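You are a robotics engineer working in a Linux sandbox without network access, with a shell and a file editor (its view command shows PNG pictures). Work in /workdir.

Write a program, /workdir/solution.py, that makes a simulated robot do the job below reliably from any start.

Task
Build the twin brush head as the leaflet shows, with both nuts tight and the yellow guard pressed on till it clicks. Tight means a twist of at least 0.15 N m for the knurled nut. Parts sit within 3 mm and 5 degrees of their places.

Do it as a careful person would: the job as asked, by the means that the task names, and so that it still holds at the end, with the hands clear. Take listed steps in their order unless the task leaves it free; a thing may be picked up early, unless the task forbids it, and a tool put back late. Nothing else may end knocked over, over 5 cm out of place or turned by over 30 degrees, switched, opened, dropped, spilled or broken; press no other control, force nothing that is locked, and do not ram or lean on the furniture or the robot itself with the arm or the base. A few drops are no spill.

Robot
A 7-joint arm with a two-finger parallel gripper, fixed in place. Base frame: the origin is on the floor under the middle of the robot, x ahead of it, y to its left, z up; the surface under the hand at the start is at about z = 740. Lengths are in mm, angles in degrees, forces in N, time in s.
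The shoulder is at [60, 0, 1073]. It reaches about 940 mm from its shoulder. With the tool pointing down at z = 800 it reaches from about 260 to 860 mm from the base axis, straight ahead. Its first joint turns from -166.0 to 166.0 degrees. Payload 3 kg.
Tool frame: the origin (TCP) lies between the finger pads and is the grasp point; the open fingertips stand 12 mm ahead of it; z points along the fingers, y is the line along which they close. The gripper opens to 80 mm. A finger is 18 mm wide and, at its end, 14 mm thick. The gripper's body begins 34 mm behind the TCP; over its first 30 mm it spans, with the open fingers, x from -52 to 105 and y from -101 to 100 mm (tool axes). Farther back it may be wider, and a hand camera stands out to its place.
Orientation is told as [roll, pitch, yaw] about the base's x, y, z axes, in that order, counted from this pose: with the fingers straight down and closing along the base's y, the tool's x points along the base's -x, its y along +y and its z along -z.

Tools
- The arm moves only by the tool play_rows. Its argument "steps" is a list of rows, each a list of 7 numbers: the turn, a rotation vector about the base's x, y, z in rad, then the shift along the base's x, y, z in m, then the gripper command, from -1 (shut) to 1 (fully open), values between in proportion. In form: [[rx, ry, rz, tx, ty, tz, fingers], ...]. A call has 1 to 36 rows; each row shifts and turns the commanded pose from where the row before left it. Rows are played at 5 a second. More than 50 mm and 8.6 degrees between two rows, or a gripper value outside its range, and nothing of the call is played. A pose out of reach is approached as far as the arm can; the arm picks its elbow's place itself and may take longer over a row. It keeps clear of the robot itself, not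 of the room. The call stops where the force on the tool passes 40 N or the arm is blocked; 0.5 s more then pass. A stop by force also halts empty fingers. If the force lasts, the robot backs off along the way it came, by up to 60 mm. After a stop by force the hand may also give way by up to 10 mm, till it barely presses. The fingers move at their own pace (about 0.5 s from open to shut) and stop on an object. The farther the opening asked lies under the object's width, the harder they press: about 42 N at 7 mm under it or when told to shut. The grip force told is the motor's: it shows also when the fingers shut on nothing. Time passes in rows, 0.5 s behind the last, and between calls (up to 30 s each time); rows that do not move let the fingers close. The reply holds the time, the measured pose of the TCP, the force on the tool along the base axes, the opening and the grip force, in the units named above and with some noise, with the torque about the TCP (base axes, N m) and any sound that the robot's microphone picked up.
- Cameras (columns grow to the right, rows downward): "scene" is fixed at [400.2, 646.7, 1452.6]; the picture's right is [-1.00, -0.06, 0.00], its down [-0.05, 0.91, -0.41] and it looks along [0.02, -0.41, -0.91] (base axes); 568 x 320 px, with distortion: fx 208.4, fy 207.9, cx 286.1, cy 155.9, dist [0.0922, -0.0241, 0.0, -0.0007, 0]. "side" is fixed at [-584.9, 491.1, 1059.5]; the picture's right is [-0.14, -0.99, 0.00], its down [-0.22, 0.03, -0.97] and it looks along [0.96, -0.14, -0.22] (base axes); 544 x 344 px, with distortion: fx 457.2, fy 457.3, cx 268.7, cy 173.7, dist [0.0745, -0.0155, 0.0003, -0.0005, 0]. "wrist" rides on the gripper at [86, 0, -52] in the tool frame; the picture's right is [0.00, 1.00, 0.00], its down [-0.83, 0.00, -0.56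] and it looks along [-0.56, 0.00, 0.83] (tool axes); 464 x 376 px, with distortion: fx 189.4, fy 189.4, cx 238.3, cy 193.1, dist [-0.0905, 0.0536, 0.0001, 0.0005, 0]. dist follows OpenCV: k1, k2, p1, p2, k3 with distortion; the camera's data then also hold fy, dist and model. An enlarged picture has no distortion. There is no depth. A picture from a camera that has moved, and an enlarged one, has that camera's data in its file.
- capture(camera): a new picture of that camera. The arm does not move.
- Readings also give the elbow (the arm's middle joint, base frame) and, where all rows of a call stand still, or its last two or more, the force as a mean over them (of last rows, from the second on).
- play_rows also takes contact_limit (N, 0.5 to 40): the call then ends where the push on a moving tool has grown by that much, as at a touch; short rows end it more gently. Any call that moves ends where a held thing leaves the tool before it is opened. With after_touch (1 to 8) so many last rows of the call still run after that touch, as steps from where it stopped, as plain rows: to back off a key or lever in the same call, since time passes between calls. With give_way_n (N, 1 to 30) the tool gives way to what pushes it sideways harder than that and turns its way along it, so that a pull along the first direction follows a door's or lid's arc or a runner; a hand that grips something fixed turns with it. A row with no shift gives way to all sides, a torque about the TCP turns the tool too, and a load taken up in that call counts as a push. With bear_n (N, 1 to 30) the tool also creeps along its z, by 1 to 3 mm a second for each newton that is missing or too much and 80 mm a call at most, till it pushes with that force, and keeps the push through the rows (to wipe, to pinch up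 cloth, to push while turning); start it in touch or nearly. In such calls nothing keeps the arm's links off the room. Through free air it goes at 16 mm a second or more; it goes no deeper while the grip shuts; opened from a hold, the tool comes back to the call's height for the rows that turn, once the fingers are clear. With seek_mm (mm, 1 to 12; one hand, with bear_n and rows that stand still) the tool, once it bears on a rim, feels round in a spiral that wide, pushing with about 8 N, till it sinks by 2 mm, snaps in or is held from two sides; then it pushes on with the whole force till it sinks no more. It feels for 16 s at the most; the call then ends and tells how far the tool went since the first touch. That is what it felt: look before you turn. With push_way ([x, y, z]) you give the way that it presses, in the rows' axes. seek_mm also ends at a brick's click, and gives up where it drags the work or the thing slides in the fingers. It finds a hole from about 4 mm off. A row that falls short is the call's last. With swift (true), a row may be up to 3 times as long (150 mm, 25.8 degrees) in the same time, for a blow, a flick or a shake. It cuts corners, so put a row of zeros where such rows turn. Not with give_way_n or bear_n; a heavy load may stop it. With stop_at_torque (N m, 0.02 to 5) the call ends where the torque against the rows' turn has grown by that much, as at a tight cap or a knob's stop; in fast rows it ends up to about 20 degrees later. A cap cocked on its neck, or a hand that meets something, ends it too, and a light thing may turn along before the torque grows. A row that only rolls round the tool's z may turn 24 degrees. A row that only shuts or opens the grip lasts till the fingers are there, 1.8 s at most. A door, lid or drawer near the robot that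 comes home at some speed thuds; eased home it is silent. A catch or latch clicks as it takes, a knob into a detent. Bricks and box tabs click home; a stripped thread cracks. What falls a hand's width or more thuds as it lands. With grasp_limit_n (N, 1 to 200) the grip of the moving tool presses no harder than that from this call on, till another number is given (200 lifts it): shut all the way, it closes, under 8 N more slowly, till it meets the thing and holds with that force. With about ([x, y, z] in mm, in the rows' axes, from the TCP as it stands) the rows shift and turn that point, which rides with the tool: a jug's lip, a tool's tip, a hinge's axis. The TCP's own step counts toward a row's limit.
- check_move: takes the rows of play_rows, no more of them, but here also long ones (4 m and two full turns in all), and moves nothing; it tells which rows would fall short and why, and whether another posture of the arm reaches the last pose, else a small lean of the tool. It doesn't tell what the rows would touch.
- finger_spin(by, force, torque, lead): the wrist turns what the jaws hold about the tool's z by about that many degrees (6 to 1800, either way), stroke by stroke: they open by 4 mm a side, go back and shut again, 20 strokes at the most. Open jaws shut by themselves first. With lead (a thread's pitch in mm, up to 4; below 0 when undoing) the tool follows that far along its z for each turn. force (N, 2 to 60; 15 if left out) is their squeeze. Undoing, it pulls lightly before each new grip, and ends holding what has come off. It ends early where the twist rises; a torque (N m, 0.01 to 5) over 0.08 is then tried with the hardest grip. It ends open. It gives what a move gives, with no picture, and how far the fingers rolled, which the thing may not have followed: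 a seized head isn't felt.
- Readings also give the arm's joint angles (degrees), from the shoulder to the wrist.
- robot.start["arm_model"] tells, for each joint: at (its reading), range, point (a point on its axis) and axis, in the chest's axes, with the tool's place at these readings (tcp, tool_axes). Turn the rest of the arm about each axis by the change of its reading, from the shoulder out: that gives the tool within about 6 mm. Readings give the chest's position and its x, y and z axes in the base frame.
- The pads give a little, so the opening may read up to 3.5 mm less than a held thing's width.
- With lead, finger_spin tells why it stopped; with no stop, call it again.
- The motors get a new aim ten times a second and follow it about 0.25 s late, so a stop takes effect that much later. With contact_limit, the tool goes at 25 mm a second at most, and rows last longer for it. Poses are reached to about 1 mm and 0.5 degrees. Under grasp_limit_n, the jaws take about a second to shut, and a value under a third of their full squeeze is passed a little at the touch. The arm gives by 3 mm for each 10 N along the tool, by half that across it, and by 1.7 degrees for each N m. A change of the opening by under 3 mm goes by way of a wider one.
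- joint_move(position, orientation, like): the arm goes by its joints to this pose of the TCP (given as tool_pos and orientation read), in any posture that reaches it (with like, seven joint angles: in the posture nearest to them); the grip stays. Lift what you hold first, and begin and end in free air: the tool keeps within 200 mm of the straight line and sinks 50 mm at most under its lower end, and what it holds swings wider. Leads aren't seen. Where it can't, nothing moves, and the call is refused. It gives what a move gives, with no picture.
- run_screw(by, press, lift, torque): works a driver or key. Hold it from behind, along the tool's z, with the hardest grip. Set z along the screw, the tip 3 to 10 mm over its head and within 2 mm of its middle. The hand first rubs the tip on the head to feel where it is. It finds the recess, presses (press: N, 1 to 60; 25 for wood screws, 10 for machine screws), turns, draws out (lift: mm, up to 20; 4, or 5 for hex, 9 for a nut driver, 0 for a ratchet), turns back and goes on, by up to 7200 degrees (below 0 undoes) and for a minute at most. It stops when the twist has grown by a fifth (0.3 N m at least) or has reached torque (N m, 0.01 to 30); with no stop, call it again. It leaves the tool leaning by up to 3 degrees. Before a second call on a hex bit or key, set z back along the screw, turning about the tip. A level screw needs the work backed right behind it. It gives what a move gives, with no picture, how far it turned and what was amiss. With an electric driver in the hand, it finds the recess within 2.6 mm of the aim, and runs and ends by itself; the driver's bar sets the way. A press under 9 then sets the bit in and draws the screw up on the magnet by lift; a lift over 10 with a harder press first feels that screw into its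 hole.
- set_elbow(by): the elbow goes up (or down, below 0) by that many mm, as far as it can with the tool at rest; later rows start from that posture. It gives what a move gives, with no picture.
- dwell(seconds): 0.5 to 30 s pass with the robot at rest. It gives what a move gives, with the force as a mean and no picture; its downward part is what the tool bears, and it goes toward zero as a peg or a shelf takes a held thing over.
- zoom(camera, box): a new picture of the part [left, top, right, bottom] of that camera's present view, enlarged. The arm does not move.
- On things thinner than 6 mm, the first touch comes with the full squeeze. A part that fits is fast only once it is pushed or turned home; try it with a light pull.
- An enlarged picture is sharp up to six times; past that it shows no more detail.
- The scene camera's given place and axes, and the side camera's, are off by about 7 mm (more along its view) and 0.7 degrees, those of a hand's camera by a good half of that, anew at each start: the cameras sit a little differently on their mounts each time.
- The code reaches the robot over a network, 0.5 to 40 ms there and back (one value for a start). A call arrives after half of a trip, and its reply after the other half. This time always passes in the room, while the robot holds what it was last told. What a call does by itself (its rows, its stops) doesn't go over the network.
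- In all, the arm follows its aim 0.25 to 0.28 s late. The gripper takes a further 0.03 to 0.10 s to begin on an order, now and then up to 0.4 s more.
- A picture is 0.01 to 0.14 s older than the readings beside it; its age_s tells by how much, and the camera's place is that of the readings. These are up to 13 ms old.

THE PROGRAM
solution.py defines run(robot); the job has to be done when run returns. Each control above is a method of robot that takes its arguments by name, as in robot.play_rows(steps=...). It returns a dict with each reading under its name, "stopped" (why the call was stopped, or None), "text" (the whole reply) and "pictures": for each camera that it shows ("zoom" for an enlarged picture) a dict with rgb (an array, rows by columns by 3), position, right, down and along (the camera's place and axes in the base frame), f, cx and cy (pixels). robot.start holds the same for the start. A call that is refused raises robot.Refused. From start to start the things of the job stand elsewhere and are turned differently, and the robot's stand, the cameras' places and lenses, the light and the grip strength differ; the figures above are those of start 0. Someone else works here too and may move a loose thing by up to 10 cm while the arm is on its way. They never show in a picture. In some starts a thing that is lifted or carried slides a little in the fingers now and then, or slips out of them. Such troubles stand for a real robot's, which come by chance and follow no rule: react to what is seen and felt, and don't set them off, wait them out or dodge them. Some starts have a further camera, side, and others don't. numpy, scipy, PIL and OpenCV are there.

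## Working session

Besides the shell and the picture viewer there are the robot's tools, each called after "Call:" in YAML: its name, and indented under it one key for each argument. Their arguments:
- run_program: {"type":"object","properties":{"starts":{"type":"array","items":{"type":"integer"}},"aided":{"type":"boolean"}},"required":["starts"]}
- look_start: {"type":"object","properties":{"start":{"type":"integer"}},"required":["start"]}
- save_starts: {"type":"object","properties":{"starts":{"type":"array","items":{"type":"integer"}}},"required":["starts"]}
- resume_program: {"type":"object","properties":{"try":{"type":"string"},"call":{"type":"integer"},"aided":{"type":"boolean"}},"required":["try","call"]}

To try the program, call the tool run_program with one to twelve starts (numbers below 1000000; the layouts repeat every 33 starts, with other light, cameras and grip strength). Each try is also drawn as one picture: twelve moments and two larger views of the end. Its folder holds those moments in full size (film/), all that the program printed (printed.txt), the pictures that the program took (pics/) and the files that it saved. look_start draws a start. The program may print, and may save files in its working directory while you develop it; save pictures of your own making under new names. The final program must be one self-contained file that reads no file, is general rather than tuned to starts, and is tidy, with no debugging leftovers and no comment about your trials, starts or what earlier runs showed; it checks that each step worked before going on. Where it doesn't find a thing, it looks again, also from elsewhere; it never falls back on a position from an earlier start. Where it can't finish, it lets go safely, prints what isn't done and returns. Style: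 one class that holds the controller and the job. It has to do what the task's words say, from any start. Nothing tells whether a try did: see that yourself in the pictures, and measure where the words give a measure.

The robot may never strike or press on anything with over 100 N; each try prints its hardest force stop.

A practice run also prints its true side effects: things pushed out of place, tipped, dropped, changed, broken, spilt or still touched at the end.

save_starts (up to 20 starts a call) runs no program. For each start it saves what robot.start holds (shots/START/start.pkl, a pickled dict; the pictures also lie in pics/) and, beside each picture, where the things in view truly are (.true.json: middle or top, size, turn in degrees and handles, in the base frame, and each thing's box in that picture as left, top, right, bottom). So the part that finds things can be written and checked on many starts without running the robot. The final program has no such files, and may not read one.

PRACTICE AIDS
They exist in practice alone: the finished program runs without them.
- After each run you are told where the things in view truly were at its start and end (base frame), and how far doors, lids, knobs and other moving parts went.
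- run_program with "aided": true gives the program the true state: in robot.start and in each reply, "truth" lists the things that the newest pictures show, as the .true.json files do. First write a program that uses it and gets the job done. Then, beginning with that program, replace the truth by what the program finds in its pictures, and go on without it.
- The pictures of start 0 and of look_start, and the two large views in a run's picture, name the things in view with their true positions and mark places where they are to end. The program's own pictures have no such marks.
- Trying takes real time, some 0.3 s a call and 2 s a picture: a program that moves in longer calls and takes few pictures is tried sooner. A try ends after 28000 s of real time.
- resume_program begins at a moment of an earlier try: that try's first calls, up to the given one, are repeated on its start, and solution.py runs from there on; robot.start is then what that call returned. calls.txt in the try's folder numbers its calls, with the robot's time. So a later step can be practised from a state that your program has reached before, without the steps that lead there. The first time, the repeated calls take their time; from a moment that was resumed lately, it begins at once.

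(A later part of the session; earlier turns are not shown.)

```bash
cd /workdir && ls -la . src tmp runs | head -150 && wc -l src/*.py && cat mk.sh
```

```text
.:
total 100
drwxr-xr-x  9 agent agent  4096 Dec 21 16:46 .
drwxr-xr-x 22 root  root   4096 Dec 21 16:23 ..
drwxr-xr-x  2 agent agent  4096 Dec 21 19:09 __pycache__
-rw-r--r--  1 agent agent    95 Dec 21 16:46 mk.sh
drwxr-xr-x  2 agent agent  4096 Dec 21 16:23 pics
drwxr-xr-x 43 agent agent  4096 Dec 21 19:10 runs
drwxr-xr-x 22 agent agent  4096 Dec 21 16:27 shots
-rw-r--r--  1 agent agent 60409 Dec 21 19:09 solution.py
drwxr-xr-x  2 agent agent  4096 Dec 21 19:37 src
drwxr-xr-x  3 agent agent  4096 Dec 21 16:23 start0
drwxr-xr-x  3 agent agent  4096 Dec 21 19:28 tmp

runs:
total 172
drwxr-xr-x 43 agent agent 4096 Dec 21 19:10 .
drwxr-xr-x  9 agent agent 4096 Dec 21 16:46 ..
drwxr-xr-x  4 agent agent 4096 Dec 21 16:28 002_start0
drwxr-xr-x  4 agent agent 4096 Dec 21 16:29 003_start4
drwxr-xr-x  4 agent agent 4096 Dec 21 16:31 004_start0
drwxr-xr-x  4 agent agent 4096 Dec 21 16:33 005_start0
drwxr-xr-x  4 agent agent 4096 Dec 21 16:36 006_start0
drwxr-xr-x  4 agent agent 4096 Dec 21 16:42 007_start0
drwxr-xr-x  4 agent agent 4096 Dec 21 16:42 007_start1
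drwxr-xr-x  4 agent agent 4096 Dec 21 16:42 007_start3
drwxr-xr-x  4 agent agent 4096 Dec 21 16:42 007_start4
drwxr-xr-x  4 agent agent 4096 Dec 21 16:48 008_start0
drwxr-xr-x  4 agent agent 4096 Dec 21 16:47 008_start5
drwxr-xr-x  4 agent agent 4096 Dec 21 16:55 009_start0
drwxr-xr-x  4 agent agent 4096 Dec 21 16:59 010_start10
drwxr-xr-x  4 agent agent 4096 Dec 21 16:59 010_start12
drwxr-xr-x  4 agent agent 4096 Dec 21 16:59 010_start14
drwxr-xr-x  4 agent agent 4096 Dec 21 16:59 010_start3
drwxr-xr-x  4 agent agent 4096 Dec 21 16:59 010_start6
drwxr-xr-x  4 agent agent 4096 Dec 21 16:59 010_start9
drwxr-xr-x  4 agent agent 4096 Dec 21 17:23 011_start0
drwxr-xr-x  4 agent agent 4096 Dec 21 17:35 012_start0
drwxr-xr-x  4 agent agent 4096 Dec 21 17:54 013_start0
drwxr-xr-x  4 agent agent 4096 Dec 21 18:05 014_start0
drwxr-xr-x  4 agent agent 4096 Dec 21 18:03 014_start2
drwxr-xr-x  4 agent agent 4096 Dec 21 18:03 014_start5
drwxr-xr-x  4 agent agent 4096 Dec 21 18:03 014_start7
drwxr-xr-x  4 agent agent 4096 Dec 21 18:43 015_start0
drwxr-xr-x  4 agent agent 4096 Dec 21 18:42 015_start4
drwxr-xr-x  4 agent agent 4096 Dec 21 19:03 016_start1
drwxr-xr-x  4 agent agent 4096 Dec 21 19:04 016_start12
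drwxr-xr-x  4 agent agent 4096 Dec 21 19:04 016_start3
drwxr-xr-x  4 agent agent 4096 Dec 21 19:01 016_start6
drwxr-xr-x  4 agent agent 4096 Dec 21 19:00 016_start8
drwxr-xr-x  4 agent agent 4096 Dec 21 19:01 016_start9
drwxr-xr-x  4 agent agent 4096 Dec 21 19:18 017_start10
drwxr-xr-x  4 agent agent 4096 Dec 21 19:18 017_start11
drwxr-xr-x  4 agent agent 4096 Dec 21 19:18 017_start13
drwxr-xr-x  4 agent agent 4096 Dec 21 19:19 017_start14
drwxr-xr-x  4 agent agent 4096 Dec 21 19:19 017_start15
drwxr-xr-x  4 agent agent 4096 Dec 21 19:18 017_start2
drwxr-xr-x  4 agent agent 4096 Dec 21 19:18 017_start5
drwxr-xr-x  4 agent agent 4096 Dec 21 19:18 017_start7

src:
total 112
drwxr-xr-x 2 agent agent  4096 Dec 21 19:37 .
drwxr-xr-x 9 agent agent  4096 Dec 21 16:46 ..
-rw-r--r-- 1 agent agent 19634 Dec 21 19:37 a_head.py
-rw-r--r-- 1 agent agent  2099 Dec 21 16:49 b_edges.py
-rw-r--r-- 1 agent agent  3463 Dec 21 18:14 c_cal.py
-rw-r--r-- 1 agent agent  4440 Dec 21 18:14 d_parts.py
-rw-r--r-- 1 agent agent  4097 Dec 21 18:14 dev.py
-rw-r--r-- 1 agent agent  8587 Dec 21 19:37 e_survey.py
-rw-r--r-- 1 agent agent  4254 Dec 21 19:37 f_solid.py
-rw-r--r-- 1 agent agent  9321 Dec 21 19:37 g_stray.py
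-rw-r--r-- 1 agent agent  7912 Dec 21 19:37 h_pick.py
-rw-r--r-- 1 agent agent 11446 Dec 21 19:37 i_rescue.py
-rw-r--r-- 1 agent agent  7220 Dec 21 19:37 j_fit.py

tmp:
total 7244
drwxr-xr-x 3 agent agent    4096 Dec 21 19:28 .
drwxr-xr-x 9 agent agent    4096 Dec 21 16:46 ..
-rw-r--r-- 1 agent agent     284 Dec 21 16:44 G.pkl
-rw-r--r-- 1 agent agent 1470793 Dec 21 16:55 a.png
-rw-r--r-- 1 agent agent    3753 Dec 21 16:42 cal.py
-rw-r--r-- 1 agent agent    3549 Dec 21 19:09 drops.py
-rw-r--r-- 1 agent agent     785 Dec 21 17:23 fits.py
-rw-r--r-- 1 agent agent      74 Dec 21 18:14 full.py
-rw-r--r-- 1 agent agent    2026 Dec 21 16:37 geo.py
-rw-r--r-- 1 agent agent     626 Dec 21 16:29 grid.py
-rw-r--r-- 1 agent agent     446 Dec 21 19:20 hv.py
-rw-r--r-- 1 agent agent    1710 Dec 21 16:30 lib0.py
-rw-r--r-- 1 agent agent 2668276 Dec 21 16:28 m0.png
-rw-r--r-- 1 agent agent 2765355 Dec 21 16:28 m1.png
-rw-r--r-- 1 agent agent     454 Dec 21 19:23 m1.py
-rw-r--r-- 1 agent agent     989 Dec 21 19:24 m2.py
-rw-r--r-- 1 agent agent     662 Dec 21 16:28 mont.py
-rw-r--r-- 1 agent agent     894 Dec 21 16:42 off.py
-rw-r--r-- 1 agent agent     906 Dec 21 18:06 prof.py
-rw-r--r-- 1 agent agent    1074 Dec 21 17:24 rad.py
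-rw-r--r-- 1 agent agent    1496 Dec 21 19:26 s1.py
-rw-r--r-- 1 agent agent     875 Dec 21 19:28 s2.py
-rw-r--r-- 1 agent agent    1136 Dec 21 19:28 s3.py
drwxr-xr-x 2 agent agent    4096 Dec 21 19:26 src_v1
-rw-r--r-- 1 agent agent    1320 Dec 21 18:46 stat.py
-rw-r--r-- 1 agent agent    1017 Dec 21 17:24 sv.py
-rw-r--r-- 1 agent agent    1035 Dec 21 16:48 t1.py
-rw-r--r-- 1 agent agent     642 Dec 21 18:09 t10.py
-rw-r--r-- 1 agent agent    1412 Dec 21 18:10 t11.py
-rw-r--r-- 1 agent agent    1205 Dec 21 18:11 t12.py
-rw-r--r-- 1 agent agent    2167 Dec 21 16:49 t2.py
-rw-r--r-- 1 agent agent    1189 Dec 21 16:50 t3.py
-rw-r--r-- 1 agent agent    1342 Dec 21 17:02 t5.py
-rw-r--r-- 1 agent agent    1393 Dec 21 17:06 t6.py
-rw-r--r-- 1 agent agent     776 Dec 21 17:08 t7.py
-rw-r--r-- 1 agent agent     890 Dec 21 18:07 t8.py
-rw-r--r-- 1 agent agent     897 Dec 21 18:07 t9.py
-rw-r--r-- 1 agent agent  331950 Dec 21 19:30 v.png
-rw-r--r-- 1 agent agent    1011 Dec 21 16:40 x1.py
-rw-r--r-- 1 agent agent    1625 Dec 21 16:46 x2.py
-rw-r--r-- 1 agent agent    3126 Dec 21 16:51 x3.py
-rw-r--r-- 1 agent agent     268 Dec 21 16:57 x4.py
-rw-r--r-- 1 agent agent     562 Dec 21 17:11 x5.py
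-rw-r--r-- 1 agent agent     982 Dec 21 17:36 x6.py
-rw-r--r-- 1 agent agent    1267 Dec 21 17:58 x7.py
  368 src/a_head.py
   28 src/b_edges.py
   59 src/c_cal.py
   72 src/d_parts.py
   71 src/dev.py
  138 src/e_survey.py
   71 src/f_solid.py
  142 src/g_stray.py
  148 src/h_pick.py
  187 src/i_rescue.py
  139 src/j_fit.py
 1423 total
cd /workdir; cat src/[a-y]_*.py src/dev.py $1 > solution.py; python3 -m py_compile solution.py
```

```bash
cd /workdir && cat src/a_head.py
```

```text
"""Builds the twin brush head: wheels and collars on two hex spindles, two nuts, two rollers, the guard.

Lengths are in mm and angles in degrees. The 'kit frame' lies on the bench between the two spindles,
with x to the right and y to the rear as the leaflet shows the housing.
"""
from types import SimpleNamespace

import cv2
import numpy as np
from scipy.ndimage import gaussian_filter, gaussian_filter1d
from scipy.optimize import least_squares
from scipy.spatial import cKDTree
from scipy.spatial.distance import cdist
from scipy.spatial.transform import Rotation

# The robot.
SHOULDER = np.array([60.0, 0.0, 1073.0])
FINGERS_DOWN = np.diag([-1.0, 1.0, -1.0])
UPPER_ARM, FOREARM, FOREARM_KINK = 326.6, 392.8, 12.1
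WRIST_BACK, WRIST_ASIDE = 207.0, 88.0      # the wrist's centre, from the TCP
WRIST_NEAR, WRIST_FAR = 235.0, 708.0       # its easy distances from the shoulder
YAW_RANGE = (-100.0, 195.0)                # the tool's yaw, from the bearing of the TCP
# The hand as boxes that reach back along the tool's z: from x, to x, from |y|, to |y|, front face.
FINGER = np.array([[-9, 9, 0, 14, 12], [-10.5, 10.5, 0, 25, -10]], float)
HAND = np.array([[-25, 25, 0, 104, -31], [-34, 34, 0, 104, -52], [-55, 0, 0, 22, -45], [0, 108, 0, 43, -39],
                 [-60, 60, 0, 60, -100]], float)
ARM = np.array([[0, 0, 62], [0, 85, 50], [90, 0, 58], [90, 75, 42], [200, 0, 62]], float)   # balls: back, left, radius
OPEN_FIELD = (0.18, 0.0, 0.84, 0.66)       # what the hand's camera sees past the fingers, in shares of its picture
BENCH_Z = 740.0
CARRY_Z = 160.0                            # the lowest point of hand or load, over the bench, on the way
CELL = 2.0                                 # of the maps in which parts are sought
SURE = 0.45                                # the score from which a part counts as found

# The housing, in the kit frame.
BLOCKS = (((-67, -65, 0), (67, 57, 39.6)), ((-80, -67, 0), (80, 59, 6)))
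DECK_Z, WASHER_Z, HEX_Z, STUD_Z = 39.6, 42.7, 125.0, 139.3
WASHER_RADIUS, STUD_TOP_RADIUS = 10.85, 3.05
SPINDLES = np.array([[-24.5, 0.0], [24.5, 0.0]])
ROLLER_PINS, ROLLER_PIN_Z = np.array([[-17.0, -52.0], [17.0, -52.0]]), 76.0
GUARD_PINS, GUARD_PIN_Z = np.array([[-40.0, 47.5], [40.0, 47.5]]), 56.0

# The guard, from the bench between its two holes, with y toward its flange.
FLANGE_Z, FLANGE_HALF = 8.0, (52.0, 9.0)
PLATE_Y, PLATE_HALF, PLATE_Z, WING_Y = -10.5, 60.3, 95.4, -36.0
GUARD_GRIP_X = -8.0                        # here a finger has room beside the top wheel

# The loose parts: the height and radius of the face that is measured, the bore (of a hex bore: half the width across
# flats), the width between the jaws, the TCP's height over the part's foot when held, the profile (radius, height).
WHEEL = SimpleNamespace(height=14.0, face=11.23, bore=6.44, hexagon=True, width=57.0, hold=15.5,
                        profile=((6.9, 0), (11.2, 0), (28, 2), (28, 12), (11.2, 14), (6.9, 14)))
PARTS = {
    "guard": SimpleNamespace(height=8.0, face=54.0, bore=4.4, hexagon=False, width=3.0, hold=95.0),
    "steel wheel": WHEEL, "brass wheel": WHEEL, "red wheel": WHEEL,
    "roller": SimpleNamespace(height=40.0, face=11.0, bore=4.4, hexagon=False, width=22.0, hold=39.0,
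                              chamfers=(0.5, 0.5), profile=((4.7, 0), (11, 0), (11, 40), (4.7, 40))),
    "nut": SimpleNamespace(height=21.0, face=12.0, bore=4.27, hexagon=False, width=24.0, hold=20.0, chamfers=(0.5, 0.27),
                           profile=((4.5, 0), (10.5, 0), (10.5, 6.2), (12, 6.2), (12, 21), (4.5, 21))),
    "collar": SimpleNamespace(height=14.0, face=11.94, bore=6.44, hexagon=True, width=24.0, hold=15.5,
                              profile=((6.9, 0), (12, 0), (12, 14), (6.9, 14))),
}

# The leaflet: the layers on the (left, right) spindle, from the bottom up.
LAYERS = [("steel wheel", "collar"), ("collar", "steel wheel"), ("brass wheel", "collar"),
          ("collar", "brass wheel"), ("red wheel", "collar"), ("collar", "red wheel")]
STACK_Z = WASHER_Z + WHEEL.height * len(LAYERS)
THREAD_PITCH, NUT_TORQUE = 1.25, 0.3


class BrushHeadBuilder:
    def __init__(self, robot):
        self.robot = robot
        self.reading = robot.start
        self.yaw = self.nearest_yaw(robot.start["orientation"][2], self.bearing(self.pos) + 45)
        self.grip = 1.0
        self.bench_z = BENCH_Z
        self.lens = robot.start["pictures"]["wrist"]
        axes = self.camera_axes(self.lens)
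        self.mount = (self.axes.T @ (self.lens["position"] - self.pos), self.axes.T @ axes)
        self.mount_error = np.zeros(6)
        self.cast = None
        self.kit = None
        self.stock = []
        self.fitted = []
        self.chance = np.random.default_rng(0)
        self.clutter = None
        self.litter = np.zeros((0, 3))
        self.room = np.zeros((0, 3))
        self.awkward = []
        self.surveys = 0
        self.sounds = ""
        self.held = None

    # ------------------------------------------------------------------ geometry

    @staticmethod
    def turn(axis, degrees):
        return Rotation.from_euler(axis, degrees, degrees=True).as_matrix()

    @staticmethod
    def heading(degrees):
        a = np.radians(degrees)
        return np.stack([np.cos(a), np.sin(a), np.zeros_like(a)], -1)

    @staticmethod
    def unit(vectors):
        return vectors / np.maximum(np.linalg.norm(vectors, axis=-1, keepdims=True), 1e-9)

    @staticmethod
    def bearing(point):
        return float(np.degrees(np.arctan2(point[1] - SHOULDER[1], point[0] - SHOULDER[0])))

    @staticmethod
    def radius(point):
        return float(np.hypot(point[0] - SHOULDER[0], point[1] - SHOULDER[1]))

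    @staticmethod
    def nearest_yaw(yaw, wanted, period=360.0):
        return float(wanted + (yaw - wanted + period / 2) % period - period / 2)

    def ring(self, radius, z=0.0, centre=(0.0, 0.0), count=24):
        return np.array([*centre, z]) + radius * self.heading(np.arange(count) * 360.0 / count)

    def placed(self, pose, points):
        """Points of a thing that stands on the bench at pose (x, y, yaw), in the base frame."""
        return np.asarray(points, float) @ self.turn("z", pose[2]).T + [pose[0], pose[1], self.bench_z]

    def in_kit(self, points):
        return (np.asarray(points, float) - self.placed(self.kit, [0, 0, 0])) @ self.turn("z", self.kit[2])

    # ------------------------------------------------------------------ motion

    @property
    def pos(self):
        return np.array(self.reading["tool_pos"], float)

    @property
    def axes(self):
        return self.turn("xyz", self.reading["orientation"]) @ FINGERS_DOWN

    def attitude(self, yaw, pitch=0.0):
        """The tool's axes; a pitch above 0 lifts the side of the camera."""
        return self.turn("z", yaw) @ self.turn("y", pitch) @ FINGERS_DOWN

    def lean_needed(self, point):
        """The least outward lean of the fingers (inward below 0) with which the arm reaches a point."""
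        leans = np.array(sorted(range(-40, 41), key=abs), float)
        s, c = np.sin(np.radians(leans)), np.cos(np.radians(leans))
        span = np.hypot(self.radius(point) - WRIST_BACK * s - WRIST_ASIDE * c,
                        point[2] + WRIST_BACK * c - WRIST_ASIDE * s - SHOULDER[2])
        return leans[np.argmin(np.maximum(0, np.maximum(WRIST_NEAR - span, span - WRIST_FAR)))]

    def leaning(self, point, yaw):
        """The tool's axes at a yaw, leaning no more than the reach to the point demands."""
        sideways = self.heading(self.bearing(point) - 90)
        return Rotation.from_rotvec(np.radians(self.lean_needed(point)) * sideways).as_matrix() @ self.attitude(yaw)

    def play(self, rows, **options):
        for first in range(0, len(rows), 36):
            steps = [[float(v) for v in row] for row in rows[first:first + 36]]
            self.reading = self.robot.play_rows(steps=steps, **options)
            self.sounds += str(self.reading.get("heard", ""))
            if self.reading["stopped"]:
                break
        self.yaw = self.nearest_yaw(self.reading["orientation"][2], self.yaw)
        return not self.reading["stopped"]

    def follow(self, poses, step=45.0, rest=0, **options):
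        """Moves the tool through (point, axes) pairs; False if something stopped it."""
        rows, here, axes = [], self.pos, self.axes
        for point, goal in poses:
            shift = np.asarray(point, float) - here
            twist = Rotation.from_matrix(goal @ axes.T).as_rotvec()
            count = int(max(np.linalg.norm(shift) / step, np.degrees(np.linalg.norm(twist)) / 8.4)) + 1
            rows += [[*(twist / count), *(shift / count / 1000), self.grip]] * count
            here, axes = np.asarray(point, float), goal
        return self.play(rows + [[0, 0, 0, 0, 0, 0, self.grip]] * rest, **options)

    def shift(self, by, **options):
        return self.follow([(self.pos + by, self.axes)], **options)

    def travel(self, point, yaw, pitch=None, over=0.0, rest=0):
        """Goes to a point in free air, round the robot's own axis and at a height of at least 'over'."""
        start, point = self.pos, np.asarray(point, float)
        first = np.array([self.radius(start), self.bearing(start), max(start[2], over), self.yaw])
        last = np.array([self.radius(point), self.bearing(point), max(point[2], over), yaw])
        way = np.abs(last - first)
        length = np.linalg.norm([way[0], np.radians(way[1]) * max(first[0], last[0]), way[2]])
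        count = int(max(length / 44, way[3] / 8)) + 1
        poses = []
        for share in np.linspace(0, 1, count + 1)[0 if start[2] < over - 2 else 1:]:
            r, bearing, z, turned = first + share * (last - first)
            via = np.array([*(SHOULDER + r * self.heading(bearing))[:2], z])
            poses.append((via, self.leaning(via, turned)))
        if point[2] >= over:
            poses.pop()
        poses.append((point, self.leaning(point, yaw) if pitch is None else self.attitude(yaw, pitch)))
        self.yaw = yaw
        if not self.follow(poses, rest=rest) and (self.held is None or self.gripping()):
            raise RuntimeError(f"the arm was stopped on its way: {self.reading['stopped']}")

    def lift_elbow(self):
        """Brings the elbow back up if it has swung aside."""
        if abs((np.array(self.reading["elbow"]) - SHOULDER) @ self.heading(self.bearing(self.pos) + 90)) > 40:
            self.reading = self.robot.set_elbow(by=300)

    # ------------------------------------------------------------------ cameras

    @staticmethod
    def camera_axes(picture):
        u, _, vt = np.linalg.svd(np.array([picture["right"], picture["down"], picture["along"]], float).T)
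        return u @ vt

    def view_of(self, picture, on_hand=True):
        """A picture with its camera, and its colours as logarithms: a = red / green, b = green / blue."""
        rgb = np.asarray(picture["rgb"], np.float32)
        logs = np.log(cv2.GaussianBlur(rgb, (0, 0), 0.7) + 5)
        a, b, light = logs[..., 0] - logs[..., 1], logs[..., 1] - logs[..., 2], logs.mean(2)
        wood = (a > 0.1) & (a < 0.4) & (b > 0.2) & (b < 0.55) & (light > 3.9)
        cast = self.cast if on_hand else None
        if cast is None:
            cast = (np.median(a[wood]) - 0.19, np.median(b[wood]) - 0.27) if wood.mean() > 0.02 else (0.03, 0.06)
        view = SimpleNamespace(
            rgb=rgb, a=a - cast[0], b=b - cast[1], cast=cast,
            light=light - np.median(light[wood] if wood.mean() > 0.02 else light),
            focal=np.array([picture["f"], picture.get("fy", picture["f"])]),
            middle=np.array([picture["cx"], picture["cy"]]), dist=picture.get("dist"),
            told=(np.array(picture["position"], float), self.camera_axes(picture)))
        self.correct(view, self.mount_error if on_hand else np.zeros(6))
        return view

    @staticmethod
    def correct(view, error):
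        """Sets a view's camera to its told place plus an error of the mount (shift and turn, camera axes)."""
        place, axes = view.told
        view.place = place + axes @ error[:3]
        view.axes = axes @ Rotation.from_rotvec(np.radians(error[3:])).as_matrix()

    @staticmethod
    def project(view, points):
        local = (np.asarray(points, float) - view.place) @ view.axes
        flat = local[..., :2] / np.maximum(local[..., 2:], 1e-3)
        if view.dist is not None:
            k1, k2, p1, p2, k3 = view.dist
            x, y = flat[..., 0], flat[..., 1]
            r = x * x + y * y
            gain = np.where(r < 3, 1 + r * (k1 + r * (k2 + r * k3)), 10)
            flat = np.stack([x * gain + 2 * p1 * x * y + p2 * (r + 2 * x * x),
                             y * gain + 2 * p2 * x * y + p1 * (r + 2 * y * y)], -1)
        return view.middle + view.focal * flat

    def sample(self, view, image, points):
        """An image's values at a 2-D array of points in space; NaN outside the picture."""
        pixels = np.clip(self.project(view, points), -9, 9999).astype(np.float32)
        return cv2.remap(np.asarray(image, np.float32), pixels[..., 0], pixels[..., 1], cv2.INTER_LINEAR,
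                         borderMode=cv2.BORDER_CONSTANT, borderValue=(np.nan,) * 3)

    def grid(self, centre, half, cell, height):
        """Points of a level square over the bench; rows run along y and columns along x."""
        steps = np.arange(-round(half / cell), round(half / cell) + 1) * cell
        x, y = np.meshgrid(centre[0] + steps, centre[1] + steps)
        return np.stack([x, y, np.full_like(x, self.bench_z + height, dtype=float)], -1)

    def enlarged(self, box=OPEN_FIELD):
        """A picture from the hand's camera of a box given as shares of its width and height."""
        box = np.tile(self.lens["rgb"].shape[1::-1], 2) * np.asarray(box, float)
        return self.view_of(self.robot.zoom(camera="wrist", box=box.tolist())["pictures"]["zoom"])

    def look(self, points):
        """A picture from the hand's camera, enlarged on the given points."""
        lens = self.view_of(self.lens)
        lens.told = (self.pos + self.axes @ self.mount[0], self.axes @ self.mount[1])
        self.correct(lens, self.mount_error)
        shares = np.clip(self.project(lens, points) / lens.rgb.shape[1::-1], 0, 1)
        half = np.maximum(np.ptp(shares, axis=0) / 2, 1 / 12)
        middle = np.clip((shares.min(0) + shares.max(0)) / 2, half, 1 - half)
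        return self.enlarged([*(middle - half), *(middle + half)])

    @staticmethod
    def ramp(values, low, high):
        return np.clip((values - low) / (high - low), 0, 1)

    def green(self, view):
        return self.ramp(view.a, -0.05, -0.14) * self.ramp(view.b, -0.02, 0.06)

    def grey(self, view):
        return self.ramp(np.hypot(view.a + 0.02, view.b + 0.04), 0.24, 0.14)

    def red(self, view):
        return self.ramp(view.a, 0.4, 0.55) * self.ramp(view.b, 0.4, 0.25)

    def yellow(self, view):
        return self.ramp(view.b, 0.38, 0.52) * self.ramp(view.a, 0.55, 0.42)

    def deep_yellow(self, view):
        return self.yellow(view) * self.ramp(view.b, 0.9, 1.15)

    def bare(self, view):
        """Where a picture shows the wooden bench or the blue table beside it."""
        wood = self.ramp(np.hypot(view.a - 0.19, (view.b - 0.27) / 1.5), 0.11, 0.06)
        blue = self.ramp(np.hypot(view.a + 0.2, view.b + 0.18), 0.11, 0.06)
        return np.maximum(wood, blue) * self.ramp(view.light, -0.9, -0.65)

    def seen(self, views, colour, points):
        """What each view shows of a colour at a 2-D array of points, masked where they are out of sight."""
        return np.ma.masked_invalid([self.sample(view, colour(view), points) for view in views])

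    def match(self, views, probes, centre, reach, cell, yaws):
        """The pose (x, y, yaw) at which probes (colour, points, weight) score best, and that score."""
        span = max(np.linalg.norm(points[:, :2], axis=1).max() for _, points, _ in probes)
        inner, margin = round(reach / cell), int(span / cell) + 2
        size, layers = 2 * inner + 1, []
        for colour, points, weight in probes:
            for z in np.unique(points[:, 2]):
                layer = self.seen(views, colour, self.grid(centre, (inner + margin) * cell, cell, z)).mean(0).filled(0)
                layers.append((layer * weight / len(points), points[points[:, 2] == z]))
        best = (None, -np.inf)
        for yaw in yaws:
            score, turn = np.zeros((size, size), np.float32), self.turn("z", yaw)
            for layer, points in layers:
                for column, row, _ in np.rint(points @ turn.T / cell).astype(int) + margin:
                    score += layer[row:row + size, column:column + size]
            row, column = np.unravel_index(score.argmax(), score.shape)
            if score.max() > best[1]:
                best = (np.array([centre[0] + (column - inner) * cell, centre[1] + (row - inner) * cell, yaw]),
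                        float(score.max()))
        return best

    # ------------------------------------------------------------------ the housing

    def green_patches(self, view):
        """Middles of green patches within reach that are about as large as the housing, likeliest first."""
        points = self.grid((400, 0), 850, 5, 35)
        mask = (self.sample(view, self.green(view), points) > 0.5).astype(np.uint8)
        _, labels, stats, _ = cv2.connectedComponentsWithStats(cv2.morphologyEx(mask, cv2.MORPH_CLOSE, np.ones((5, 5))))
        patches = [(abs(np.log(area * 25 / 18000)), points[labels == label].mean(0))
                   for label, area in enumerate(stats[:, 4]) if label and 4000 < area * 25 < 45000]
        return [middle for _, middle in sorted(patches, key=lambda patch: patch[0])
                if 300 < self.radius(middle) < 820 and abs(self.bearing(middle)) < 110]

    def housing_pose(self, view, near):
        deck = np.array([[x, y, DECK_Z] for x in range(-62, 63, 31) for y in (-60, -30, 25, 53)], float)
        around = np.array([[x, y, 10] for x in range(-60, 61, 30) for y in (-80, 74)]
                          + [[x, y, 10] for x in (-88, 88) for y in range(-50, 51, 25)], float)
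        washers = np.vstack([self.ring(9, WASHER_Z, xy, 12) for xy in SPINDLES])
        tips = np.array([[*xy, ROLLER_PIN_Z] for xy in ROLLER_PINS] + [[*xy, GUARD_PIN_Z] for xy in GUARD_PINS]
                        + [[*xy, STUD_Z] for xy in SPINDLES])
        probes = [(self.green, deck, 1.0), (self.green, around, -0.7), (self.grey, washers, 1.0), (self.grey, tips, 0.7)]
        pose, _ = self.match([view], probes, near, 70, 2, np.arange(0, 360, 3))
        return self.match([view], probes, pose, 4, 0.5, pose[2] + np.arange(-4, 4.1, 0.5))

    def find_housing(self):
        def views():
            for name, picture in self.robot.start["pictures"].items():
                yield self.view_of(picture, name == "wrist")
            for bearing in (0, 50, -50):
                self.travel([*(SHOULDER + 450 * self.heading(bearing))[:2], self.bench_z + 320], bearing)
                yield self.enlarged((0, 0, 1, 1))

        for view in views():
            for near in self.green_patches(view):
                bearing = self.bearing(near)
                self.travel([*(near - 10 * self.heading(bearing))[:2], self.bench_z + 260], bearing, rest=1)
                close = self.look(self.ring(150, near[2], near[:2]))
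                pose, score = self.housing_pose(close, near)
                if score > 1.5:
                    self.kit, self.cast = pose, close.cast
                    return
        raise RuntimeError("the green housing was not found")
```

```bash
cd /workdir && cat src/b_edges.py src/c_cal.py src/d_parts.py src/e_survey.py
```

```text
    def edges(self, view, image, points, normals, tangents, reach, falling=True):
        """Finds the edge in an image near each point of an outline, within reach to either side of it.

        Gives a function of the points' assumed places that tells their distances from those edges, in mm,
        and the edges' strengths. With 'falling', only a drop along the normal counts as an edge.
        """
        pixels = self.project(view, points)
        across = (self.project(view, points + 0.1 * tangents) - pixels) @ [[0, 1], [-1, 0]]
        across *= (np.sign(np.sum(across * (self.project(view, points + 0.1 * normals) - pixels), 1))
                   / np.linalg.norm(across, axis=1))[:, None]
        pixel_size = (points - view.place) @ view.axes[:, 2] / view.focal[0]
        span = max(reach / np.median(pixel_size), 1.5)
        blur = max(1.0, span / 12)
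        steps = np.arange(-span - 3 * blur, span + 3 * blur, blur / 2)
        lines = (pixels[:, None] + steps[:, None] * across[:, None]).astype(np.float32)
        profile = cv2.remap(np.asarray(image, np.float32), lines[..., 0], lines[..., 1], cv2.INTER_LINEAR,
                            borderMode=cv2.BORDER_CONSTANT, borderValue=(np.nan,) * 3)
        slope = 5 * gaussian_filter1d(profile, 2, axis=1, order=1, mode="nearest")
        slope = np.nan_to_num(-slope if falling else np.linalg.norm(np.atleast_3d(slope), axis=2))
        peak = np.argmax(slope * np.where(np.abs(steps) < span, 1 - 0.5 * (steps / span) ** 2, 0), 1)
        peak, rows = np.clip(peak, 2, len(steps) - 3), np.arange(len(points))
        peak += np.argmax([slope[rows, peak + k] for k in (-1, 0, 1)], 0) - 1
        before, top, after = (slope[rows, peak + k] for k in (-1, 0, 1))
        shift = steps[peak] + blur / 4 * (before - after) / np.minimum(before - 2 * top + after, -1e-9)
        strength = np.where((top >= before) & (top >= after), np.maximum(top, 0), 0)
        shift = np.where(strength > 0, shift, 0)
        return (lambda places: (np.sum((self.project(view, places) - pixels) * across, 1) - shift) * pixel_size), strength

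    def clear_of_spindles(self, view, points):
        """Which points the camera sees past the bare spindles."""
        sight = view.place - points
        sight = (sight * ((self.bench_z + STUD_Z - points[:, 2]) / sight[:, 2])[:, None])[:, :2]
        clear = np.ones(len(points), bool)
        for xy in SPINDLES:
            offset = self.placed(self.kit, [*xy, 0])[:2] - points[:, :2]
            share = np.clip(np.sum(offset * sight, 1) / np.maximum(np.sum(sight ** 2, 1), 1e-6), 0, 1)
            clear &= np.linalg.norm(share[:, None] * sight - offset, axis=1) > 8.5
        return clear

    def fit_housing(self, views):
        """Fits the housing's pose, the bench's height and the camera's mount to the washers and stud tops."""
        def adopt(x):
            self.kit, self.bench_z, self.mount_error = x[:3], x[3], x[4:]
            for view in views:
                self.correct(view, self.mount_error)

        def misfit(x):
            adopt(x)
            return np.concatenate([gap(self.placed(self.kit, points))[good] for gap, points, good in found]
                                  + [[(x[3] - BENCH_Z) * 0.3], x[4:7] * 0.02, x[7:] * 0.2])

        spokes = np.vstack([self.ring(1, count=36)] * 2)
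        washers = np.vstack([self.ring(WASHER_RADIUS, WASHER_Z, xy, 36) for xy in SPINDLES])
        studs = np.vstack([self.ring(STUD_TOP_RADIUS, STUD_Z, xy, 36) for xy in SPINDLES])
        x = np.r_[self.kit, self.bench_z, self.mount_error]
        for reach in (7, 4, 2, 1.5, 1, 0.7):
            found, normals = [], spokes @ self.turn("z", self.kit[2]).T
            tangents = np.cross([0, 0, 1], normals)
            for view in views:
                points = self.placed(self.kit, washers)
                gap, strength = self.edges(view, view.rgb[..., 0] / 150, points, normals, tangents, reach)
                found.append((gap, washers, (strength > 0.05) & self.clear_of_spindles(view, points)))
                if reach <= 2:
                    colours = np.dstack([2 * view.a, 2 * view.b, view.light])
                    gap, strength = self.edges(view, colours, self.placed(self.kit, studs), normals, tangents,
                                               reach, falling=False)
                    found.append((gap, studs, strength > 0.08))
            x = least_squares(misfit, x, loss="cauchy", f_scale=reach / 6, max_nfev=15).x
        return np.sum(np.abs(misfit(x)) < 0.25) / (len(views) * (len(washers) + len(studs)))

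    def calibrate(self):
        """Looks at the housing from all round, which tells its place and how the camera sits on the hand."""
        for nudge in (0, 20):
            middle = self.placed(self.kit, [0, 0, 0])
            corners = self.placed(self.kit, [[x, y, z] for x in (-42, 42) for y in (-18, 18) for z in (DECK_Z, STUD_Z + 8)])
            views = []
            for turned, pitch, back in ((-75, 0, 0), (-20, -22, 25), (15, 0, -50), (60, 28, -30),
                                        (105, 0, 10), (150, -22, 0), (185, 10, -10)):
                yaw = self.bearing(middle) + turned - nudge
                self.travel(middle - back * self.heading(yaw) + [0, 0, 195], yaw, pitch, rest=5)
                views.append(self.look(corners))
            if self.fit_housing(views) > 0.4:
                return
            self.bench_z, self.mount_error = BENCH_Z, np.zeros(6)
            self.find_housing()
        raise RuntimeError("the housing could not be measured")

    # ------------------------------------------------------------------ measuring a part

    def outline(self, kind, sight=(0.0, 0.0, 1.0)):
        """Points and normals of the edges of a part's face, as seen from a direction; a hex bore has a flat toward x."""
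        part = PARTS[kind]
        spokes = self.ring(1, count=48)
        if kind == "guard":
            x, y = FLANGE_HALF
            holes = [part.bore * spokes[::2] + [pin, 0, 0] for pin in GUARD_PINS[:, 0]]
            rim = ([[along, y, 0] for along in np.linspace(3 - x, x - 3, 32)]
                   + [[end, across, 0] for end in (-x, x) for across in np.linspace(5 - y, y - 2, 8)])
            outward = np.repeat([[0, 1, 0], [-1, 0, 0], [1, 0, 0]], (32, 8, 8), 0)
            return np.vstack([*holes, rim]), np.vstack([spokes[::2], spokes[::2], outward])
        if part.hexagon:
            normals = np.repeat(self.ring(1, count=6), 8, 0)
            bore = part.bore * normals + np.tile(np.linspace(-2.8, 2.8, 8), 6)[:, None] * np.cross([0, 0, 1], normals)
            return np.vstack([part.face * spokes, bore]), np.vstack([spokes, normals])
        slant, (outer, inner) = (spokes @ sight / sight[2])[:, None], part.chamfers
        rim = np.where(np.abs(slant + 0.3) < 0.7, part.face * spokes - [0, 0, outer], (part.face - outer) * spokes)
        bore = np.where(slant < 1, part.bore * spokes - [0, 0, inner], (part.bore + inner) * spokes)
        return np.vstack([rim, bore]), np.vstack([spokes, spokes])

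    def fit_face(self, view, kind, middle, axes, reach, slack):
        """Fits a part's top face to a picture, from a guess of its middle and axes that is good to 'reach'.

        'slack' is how far the height (mm) and the tilts about the guess's x and y (degrees) may be off.
        Gives the middle, the axes and the share of the outline that was seen there.
        """
        points, normals = self.outline(kind, (view.place - middle) @ axes)
        logs = np.log(view.rgb + 8)

        cell, span = 0.25, PARTS[kind].face + 1
        plane = self.grid((0, 0), reach + span, cell, -self.bench_z) @ axes.T + middle
        flat = cv2.GaussianBlur(self.sample(view, logs, plane), (0, 0), 1.5)
        down, right = np.nan_to_num(np.gradient(flat, axis=(0, 1)))
        margin, best = round(span / cell), (-1, None)
        size = len(flat) - 2 * margin
        spins = range(-30, 30, 5) if PARTS[kind].hexagon else np.arange(-5, 5.1, 0.5) if kind == "guard" else (0,)
        for spin in spins:
            score, turn = np.zeros((size, size)), self.turn("z", spin)
            for (column, row, _), normal in zip(np.rint(points @ turn.T / cell).astype(int) + margin, normals @ turn.T):
                window = np.s_[row:row + size, column:column + size]
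                score += np.sqrt(np.linalg.norm(right[window] * normal[0] + down[window] * normal[1], axis=2))
            row, column = np.unravel_index(score.argmax(), score.shape)
            if score.max() > best[0]:
                best = (score.max(), np.array([(column - size // 2) * cell, (row - size // 2) * cell, 0, 0, 0, spin]))

        def pose(x):
            return middle + axes @ x[:3], axes @ self.turn("xy", x[3:5]) @ self.turn("z", x[5])

        def misfit(x):
            centre, turned = pose(x)
            gaps = near / 3 * np.arctan(gap(centre + points @ turned.T)[good] / (near / 3))
            return np.r_[gaps, 0.3 * x[2:5] / slack, x[5] * (len(spins) == 1)]

        x = best[1]
        for near in (1.0, 0.7, 0.4, 0.3):
            centre, turned = pose(x)
            outward = normals @ turned.T
            gap, strength = self.edges(view, logs, centre + points @ turned.T, outward,
                                       np.cross(turned[:, 2], outward), near, falling=False)
            good = strength > 0.05
            x = least_squares(misfit, x, max_nfev=20).x
        return *pose(x), np.sum(np.abs(misfit(x)[:-4]) < 0.1) / len(points)

    def measure(self, kind, middle, axes, reach, slack=(0.3, 0.3, 0.3), share=0.45):
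        """Looks closely at a part's face where it is thought to be. Gives its middle and axes, or None."""
        outline = self.outline(kind)[0]
        view = self.look(middle + np.vstack([outline + offset for offset in self.ring(reach + 4, count=8)]) @ axes.T)
        middle, axes, seen = self.fit_face(view, kind, middle, axes, reach, np.array(slack))
        return (middle, axes) if seen > share else None

    # ------------------------------------------------------------------ the bench

    def likeness(self, view, kind, points):
        """For each cell of a grid on the bench, how much a view looks as if such a part stood there (0 to 1)."""
        part, grey = PARTS[kind], self.grey(view)
        paint = {"steel wheel": grey * self.ramp(view.light, -0.5, -0.25),
                 "brass wheel": self.yellow(view),
                 "red wheel": self.red(view),
                 "collar": grey * self.ramp(view.light, 0.15, -0.25),
                 "nut": grey * self.ramp(view.light, -0.4, -0.05),
                 "roller": grey * self.ramp(view.light, 0.0, 0.25)}[kind]
        layers = self.sample(view, np.dstack([paint, grey, view.light, self.bare(view)]), points + [0, 0, part.height])
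        paint, grey, light, bare = np.moveaxis(np.nan_to_num(layers), 2, 0)
        away = np.hypot(*self.grid((0, 0), part.width / 2 + 8, CELL, 0)[..., :2].T)

        def band(layer, inner, outer):
            kernel = ((away >= inner) & (away <= outer)).astype(np.float32)
            return cv2.filter2D(np.ascontiguousarray(layer), -1, kernel / kernel.sum())

        face = (part.bore + 1.3, part.face - 0.7)
        alone = band(bare, part.width / 2 + 3, part.width / 2 + 8)
        score = ((self.ramp(alone, 0.35, 0.8) if kind in ("collar", "nut") else self.ramp(alone, 0.1, 0.5))
                 * self.ramp(band(light, *face) - band(light, 0, part.bore - 1), 0.0, 0.3 if kind == "collar" else 0.7))
        if "wheel" in kind:
            return (score * band(paint, 14, 20.5) ** 2 * band(grey, *face)
                    * self.ramp(band(light, 14, 20.5) - band(light, 23.5, 27), 0.0, 0.2))
        return score * band(paint, *face) ** 2 * (1 - 0.3 * band(paint, part.face + 1.5, part.face + 4.5))

    def look_down_on(self, target):
        """A wide picture of the bench round a point, from as nearly above it as the arm reaches."""
        bearing = self.bearing(target)
        distance = np.clip(self.radius(target) + 55, 420, 700)
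        pitch = 16 - np.degrees(np.arctan2(min(self.radius(target), 850) + 68 - distance, 320))
        point = SHOULDER + distance * self.heading(bearing)
        self.travel([point[0], point[1], self.bench_z + 255], bearing, float(np.clip(pitch, -12, 25)), rest=2)
        return self.enlarged()

    def parts_in(self, views, points):
        """The round parts that two or more views agree on, likeliest first."""
        found, parts = [], []
        for kind in list(PARTS)[1:]:
            scores = np.sort([self.likeness(view, kind, points) for view in views], 0)
            score = np.sqrt(np.maximum(scores[-1] * scores[-2], 0))
            peaks = (score > 0.2) & (score == cv2.dilate(score, np.ones((11, 11))))
            found += [SimpleNamespace(kind=kind, pose=np.array([x, y, 0]), score=value)
                      for value, (x, y, _) in zip(score[peaks], points[peaks])]
        for part in sorted(found, key=lambda part: -part.score):
            if all(np.linalg.norm(part.pose - other.pose) > (PARTS[part.kind].width + PARTS[other.kind].width) / 2 - 4
                   for other in parts):
                parts.append(part)
        return parts

    def guard_points(self):
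        """Points on the guard's plate, wings and flange."""
        wall = ([[x, PLATE_Y] for x in np.linspace(-PLATE_HALF, PLATE_HALF, 9)]
                + [[x, y] for x in (-PLATE_HALF, PLATE_HALF) for y in (WING_Y + 12, WING_Y + 1.5)])
        return np.array([[*xy, z] for xy in wall for z in (FLANGE_Z - 2, 50, PLATE_Z - 2)]
                        + [[x, FLANGE_HALF[1] - 1.5, FLANGE_Z - 2] for x in np.linspace(-50, 50, 9)])

    def guard_pose(self, views, near, reach):
        probes = [(self.yellow, self.guard_points(), 1.0)]
        pose, _ = self.match(views, probes, near, reach, 2, np.arange(0, 360, 3))
        return self.match(views, probes, pose, 5, 1, pose[2] + np.arange(-4, 4.1, 1))

    def guard_in(self, views, points):
        points = points[::2, ::2] + [0, 0, 50]
        seen = self.seen(views, self.deep_yellow, points)
        heap = cv2.GaussianBlur(seen.min(0).filled(0) * np.minimum(seen.count(0), 2), (0, 0), 6)
        pose, score = self.guard_pose(views, points[np.unravel_index(heap.argmax(), heap.shape)], 90)
        return [SimpleNamespace(kind="guard", pose=pose, score=max(self.ramp(score, 0.9, 1.0), 0.4))] if score > 0.4 else []

    def needed(self, kind):
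        return sum(place.kind == kind for place in self.places()[len(self.fitted):])

    def missing(self):
        return [kind for kind in PARTS if sum(part.kind == kind for part in self.stock) < self.needed(kind)]

    @staticmethod
    def extent(kind):
        return 70.0 if kind == "guard" else PARTS[kind].width / 2

    def covered(self, points, parts, margin):
        """Which points lie over the housing or over one of some parts."""
        over = np.all(np.abs(self.in_kit(points)[..., :2] - [0, -4]) < np.array([80, 63]) + margin, -1)
        for part in parts:
            plan = cKDTree(self.placed(part.pose, self.body(part.kind))[:, :2])
            over |= np.isfinite(plan.query(points[..., :2], distance_upper_bound=margin + 12 * (part.kind == "guard"))[0])
        return over

    def within_easy_reach(self, xy):
        return abs(self.lean_needed([*xy[:2], self.bench_z + WHEEL.hold])) <= 6

    def survey(self):
        """Looks the bench over and keeps in the stock the parts that stand where they stood.

        Notes what else is on the bench and where there is room. Gives the spots that deserve a closer look.
        """
        nudge = 60 * self.heading(np.array(137.0 * self.surveys))[:2] * (self.surveys > 0)
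        self.surveys += 1
        columns = range(-340, 500, 195)
        spots = [(x, y) for y, way in ((-200, 1), (-45, -1), (110, 1)) for x in columns[::way]]
        views = [self.look_down_on(self.placed(self.kit, [*(nudge + spot), 0])) for spot in spots]
        points = self.grid(self.placed(self.kit, [40, -75, 0]), 620, CELL, 0)
        found = self.guard_in(views, points) + [part for part in self.parts_in(views, points)
                                                if np.abs(self.in_kit(part.pose)[:2]).max() > 70]
        points, cell = points[::2, ::2], 2 * CELL
        low, high = (self.seen(views, self.bare, points + [0, 0, z]) for z in (11, 50))
        things = (low.max(0).filled(0) < 0.5) | (low.count(0) < 2)
        if self.clutter is None:
            found = [part for kind in PARTS for part in [p for p in found if p.kind == kind][:self.needed(kind)]]
            self.clutter = cv2.dilate((things & ~self.covered(points, found, 10)).astype(np.uint8), np.ones((3, 3))) > 0
            self.stock = [part for part in found if part.score > SURE and self.within_easy_reach(part.pose)]
        self.stock = [part for part in found if (part.score > SURE or part.kind != "guard") and any(
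            old.kind == part.kind and np.linalg.norm((old.pose - part.pose)[:2]) < 6 for old in self.stock)]

        known = self.covered(points, self.stock, 8)
        depth = self.in_kit(points)[..., 1]
        others = things & ~known & (depth > np.percentile(depth[~things], 1))
        tall = others & (high.max(0).filled(1) < 0.5) & (high.count(0) > 1)
        self.litter = np.vstack([points[others & (low.count(0) > 1)] + [0, 0, 12]]
                                + [points[::2, ::2][tall[::2, ::2]] + [0, 0, z] for z in (40, 70)])
        clear = cv2.distanceTransform((~things | known).astype(np.uint8), cv2.DIST_L2, 5) * cell
        self.room = np.dstack([points[..., :2], clear])[::4, ::4][clear[::4, ::4] > 25]

        doubts = [(part.score, self.placed(part.pose, [0, 0, 0])) for part in found
                  if all(part is not other for other in self.stock)]
        new = cv2.morphologyEx((others & ~self.clutter).astype(np.uint8), cv2.MORPH_OPEN, np.ones((2, 2)))
        _, labels, stats, _ = cv2.connectedComponentsWithStats(new)
        blobs = [(min(area * cell ** 2 / 400, 0.6), points[labels == label].mean(0))
                 for label, area in enumerate(stats[:, 4]) if label]
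        unchanged = cKDTree(points[self.clutter][:, :2])
        doubts = [(score, spot) for score, spot in doubts if unchanged.query(spot[:2])[0] > cell] + blobs
        spots = []
        for _, spot in sorted(doubts + [(0.35, self.placed(self.kit, [0, 0, 0]))], key=lambda doubt: -doubt[0]):
            if 220 < self.radius(spot) < 900 and all(np.linalg.norm(spot - other) > 25 for other in spots):
                spots.append(spot)
        return spots
```

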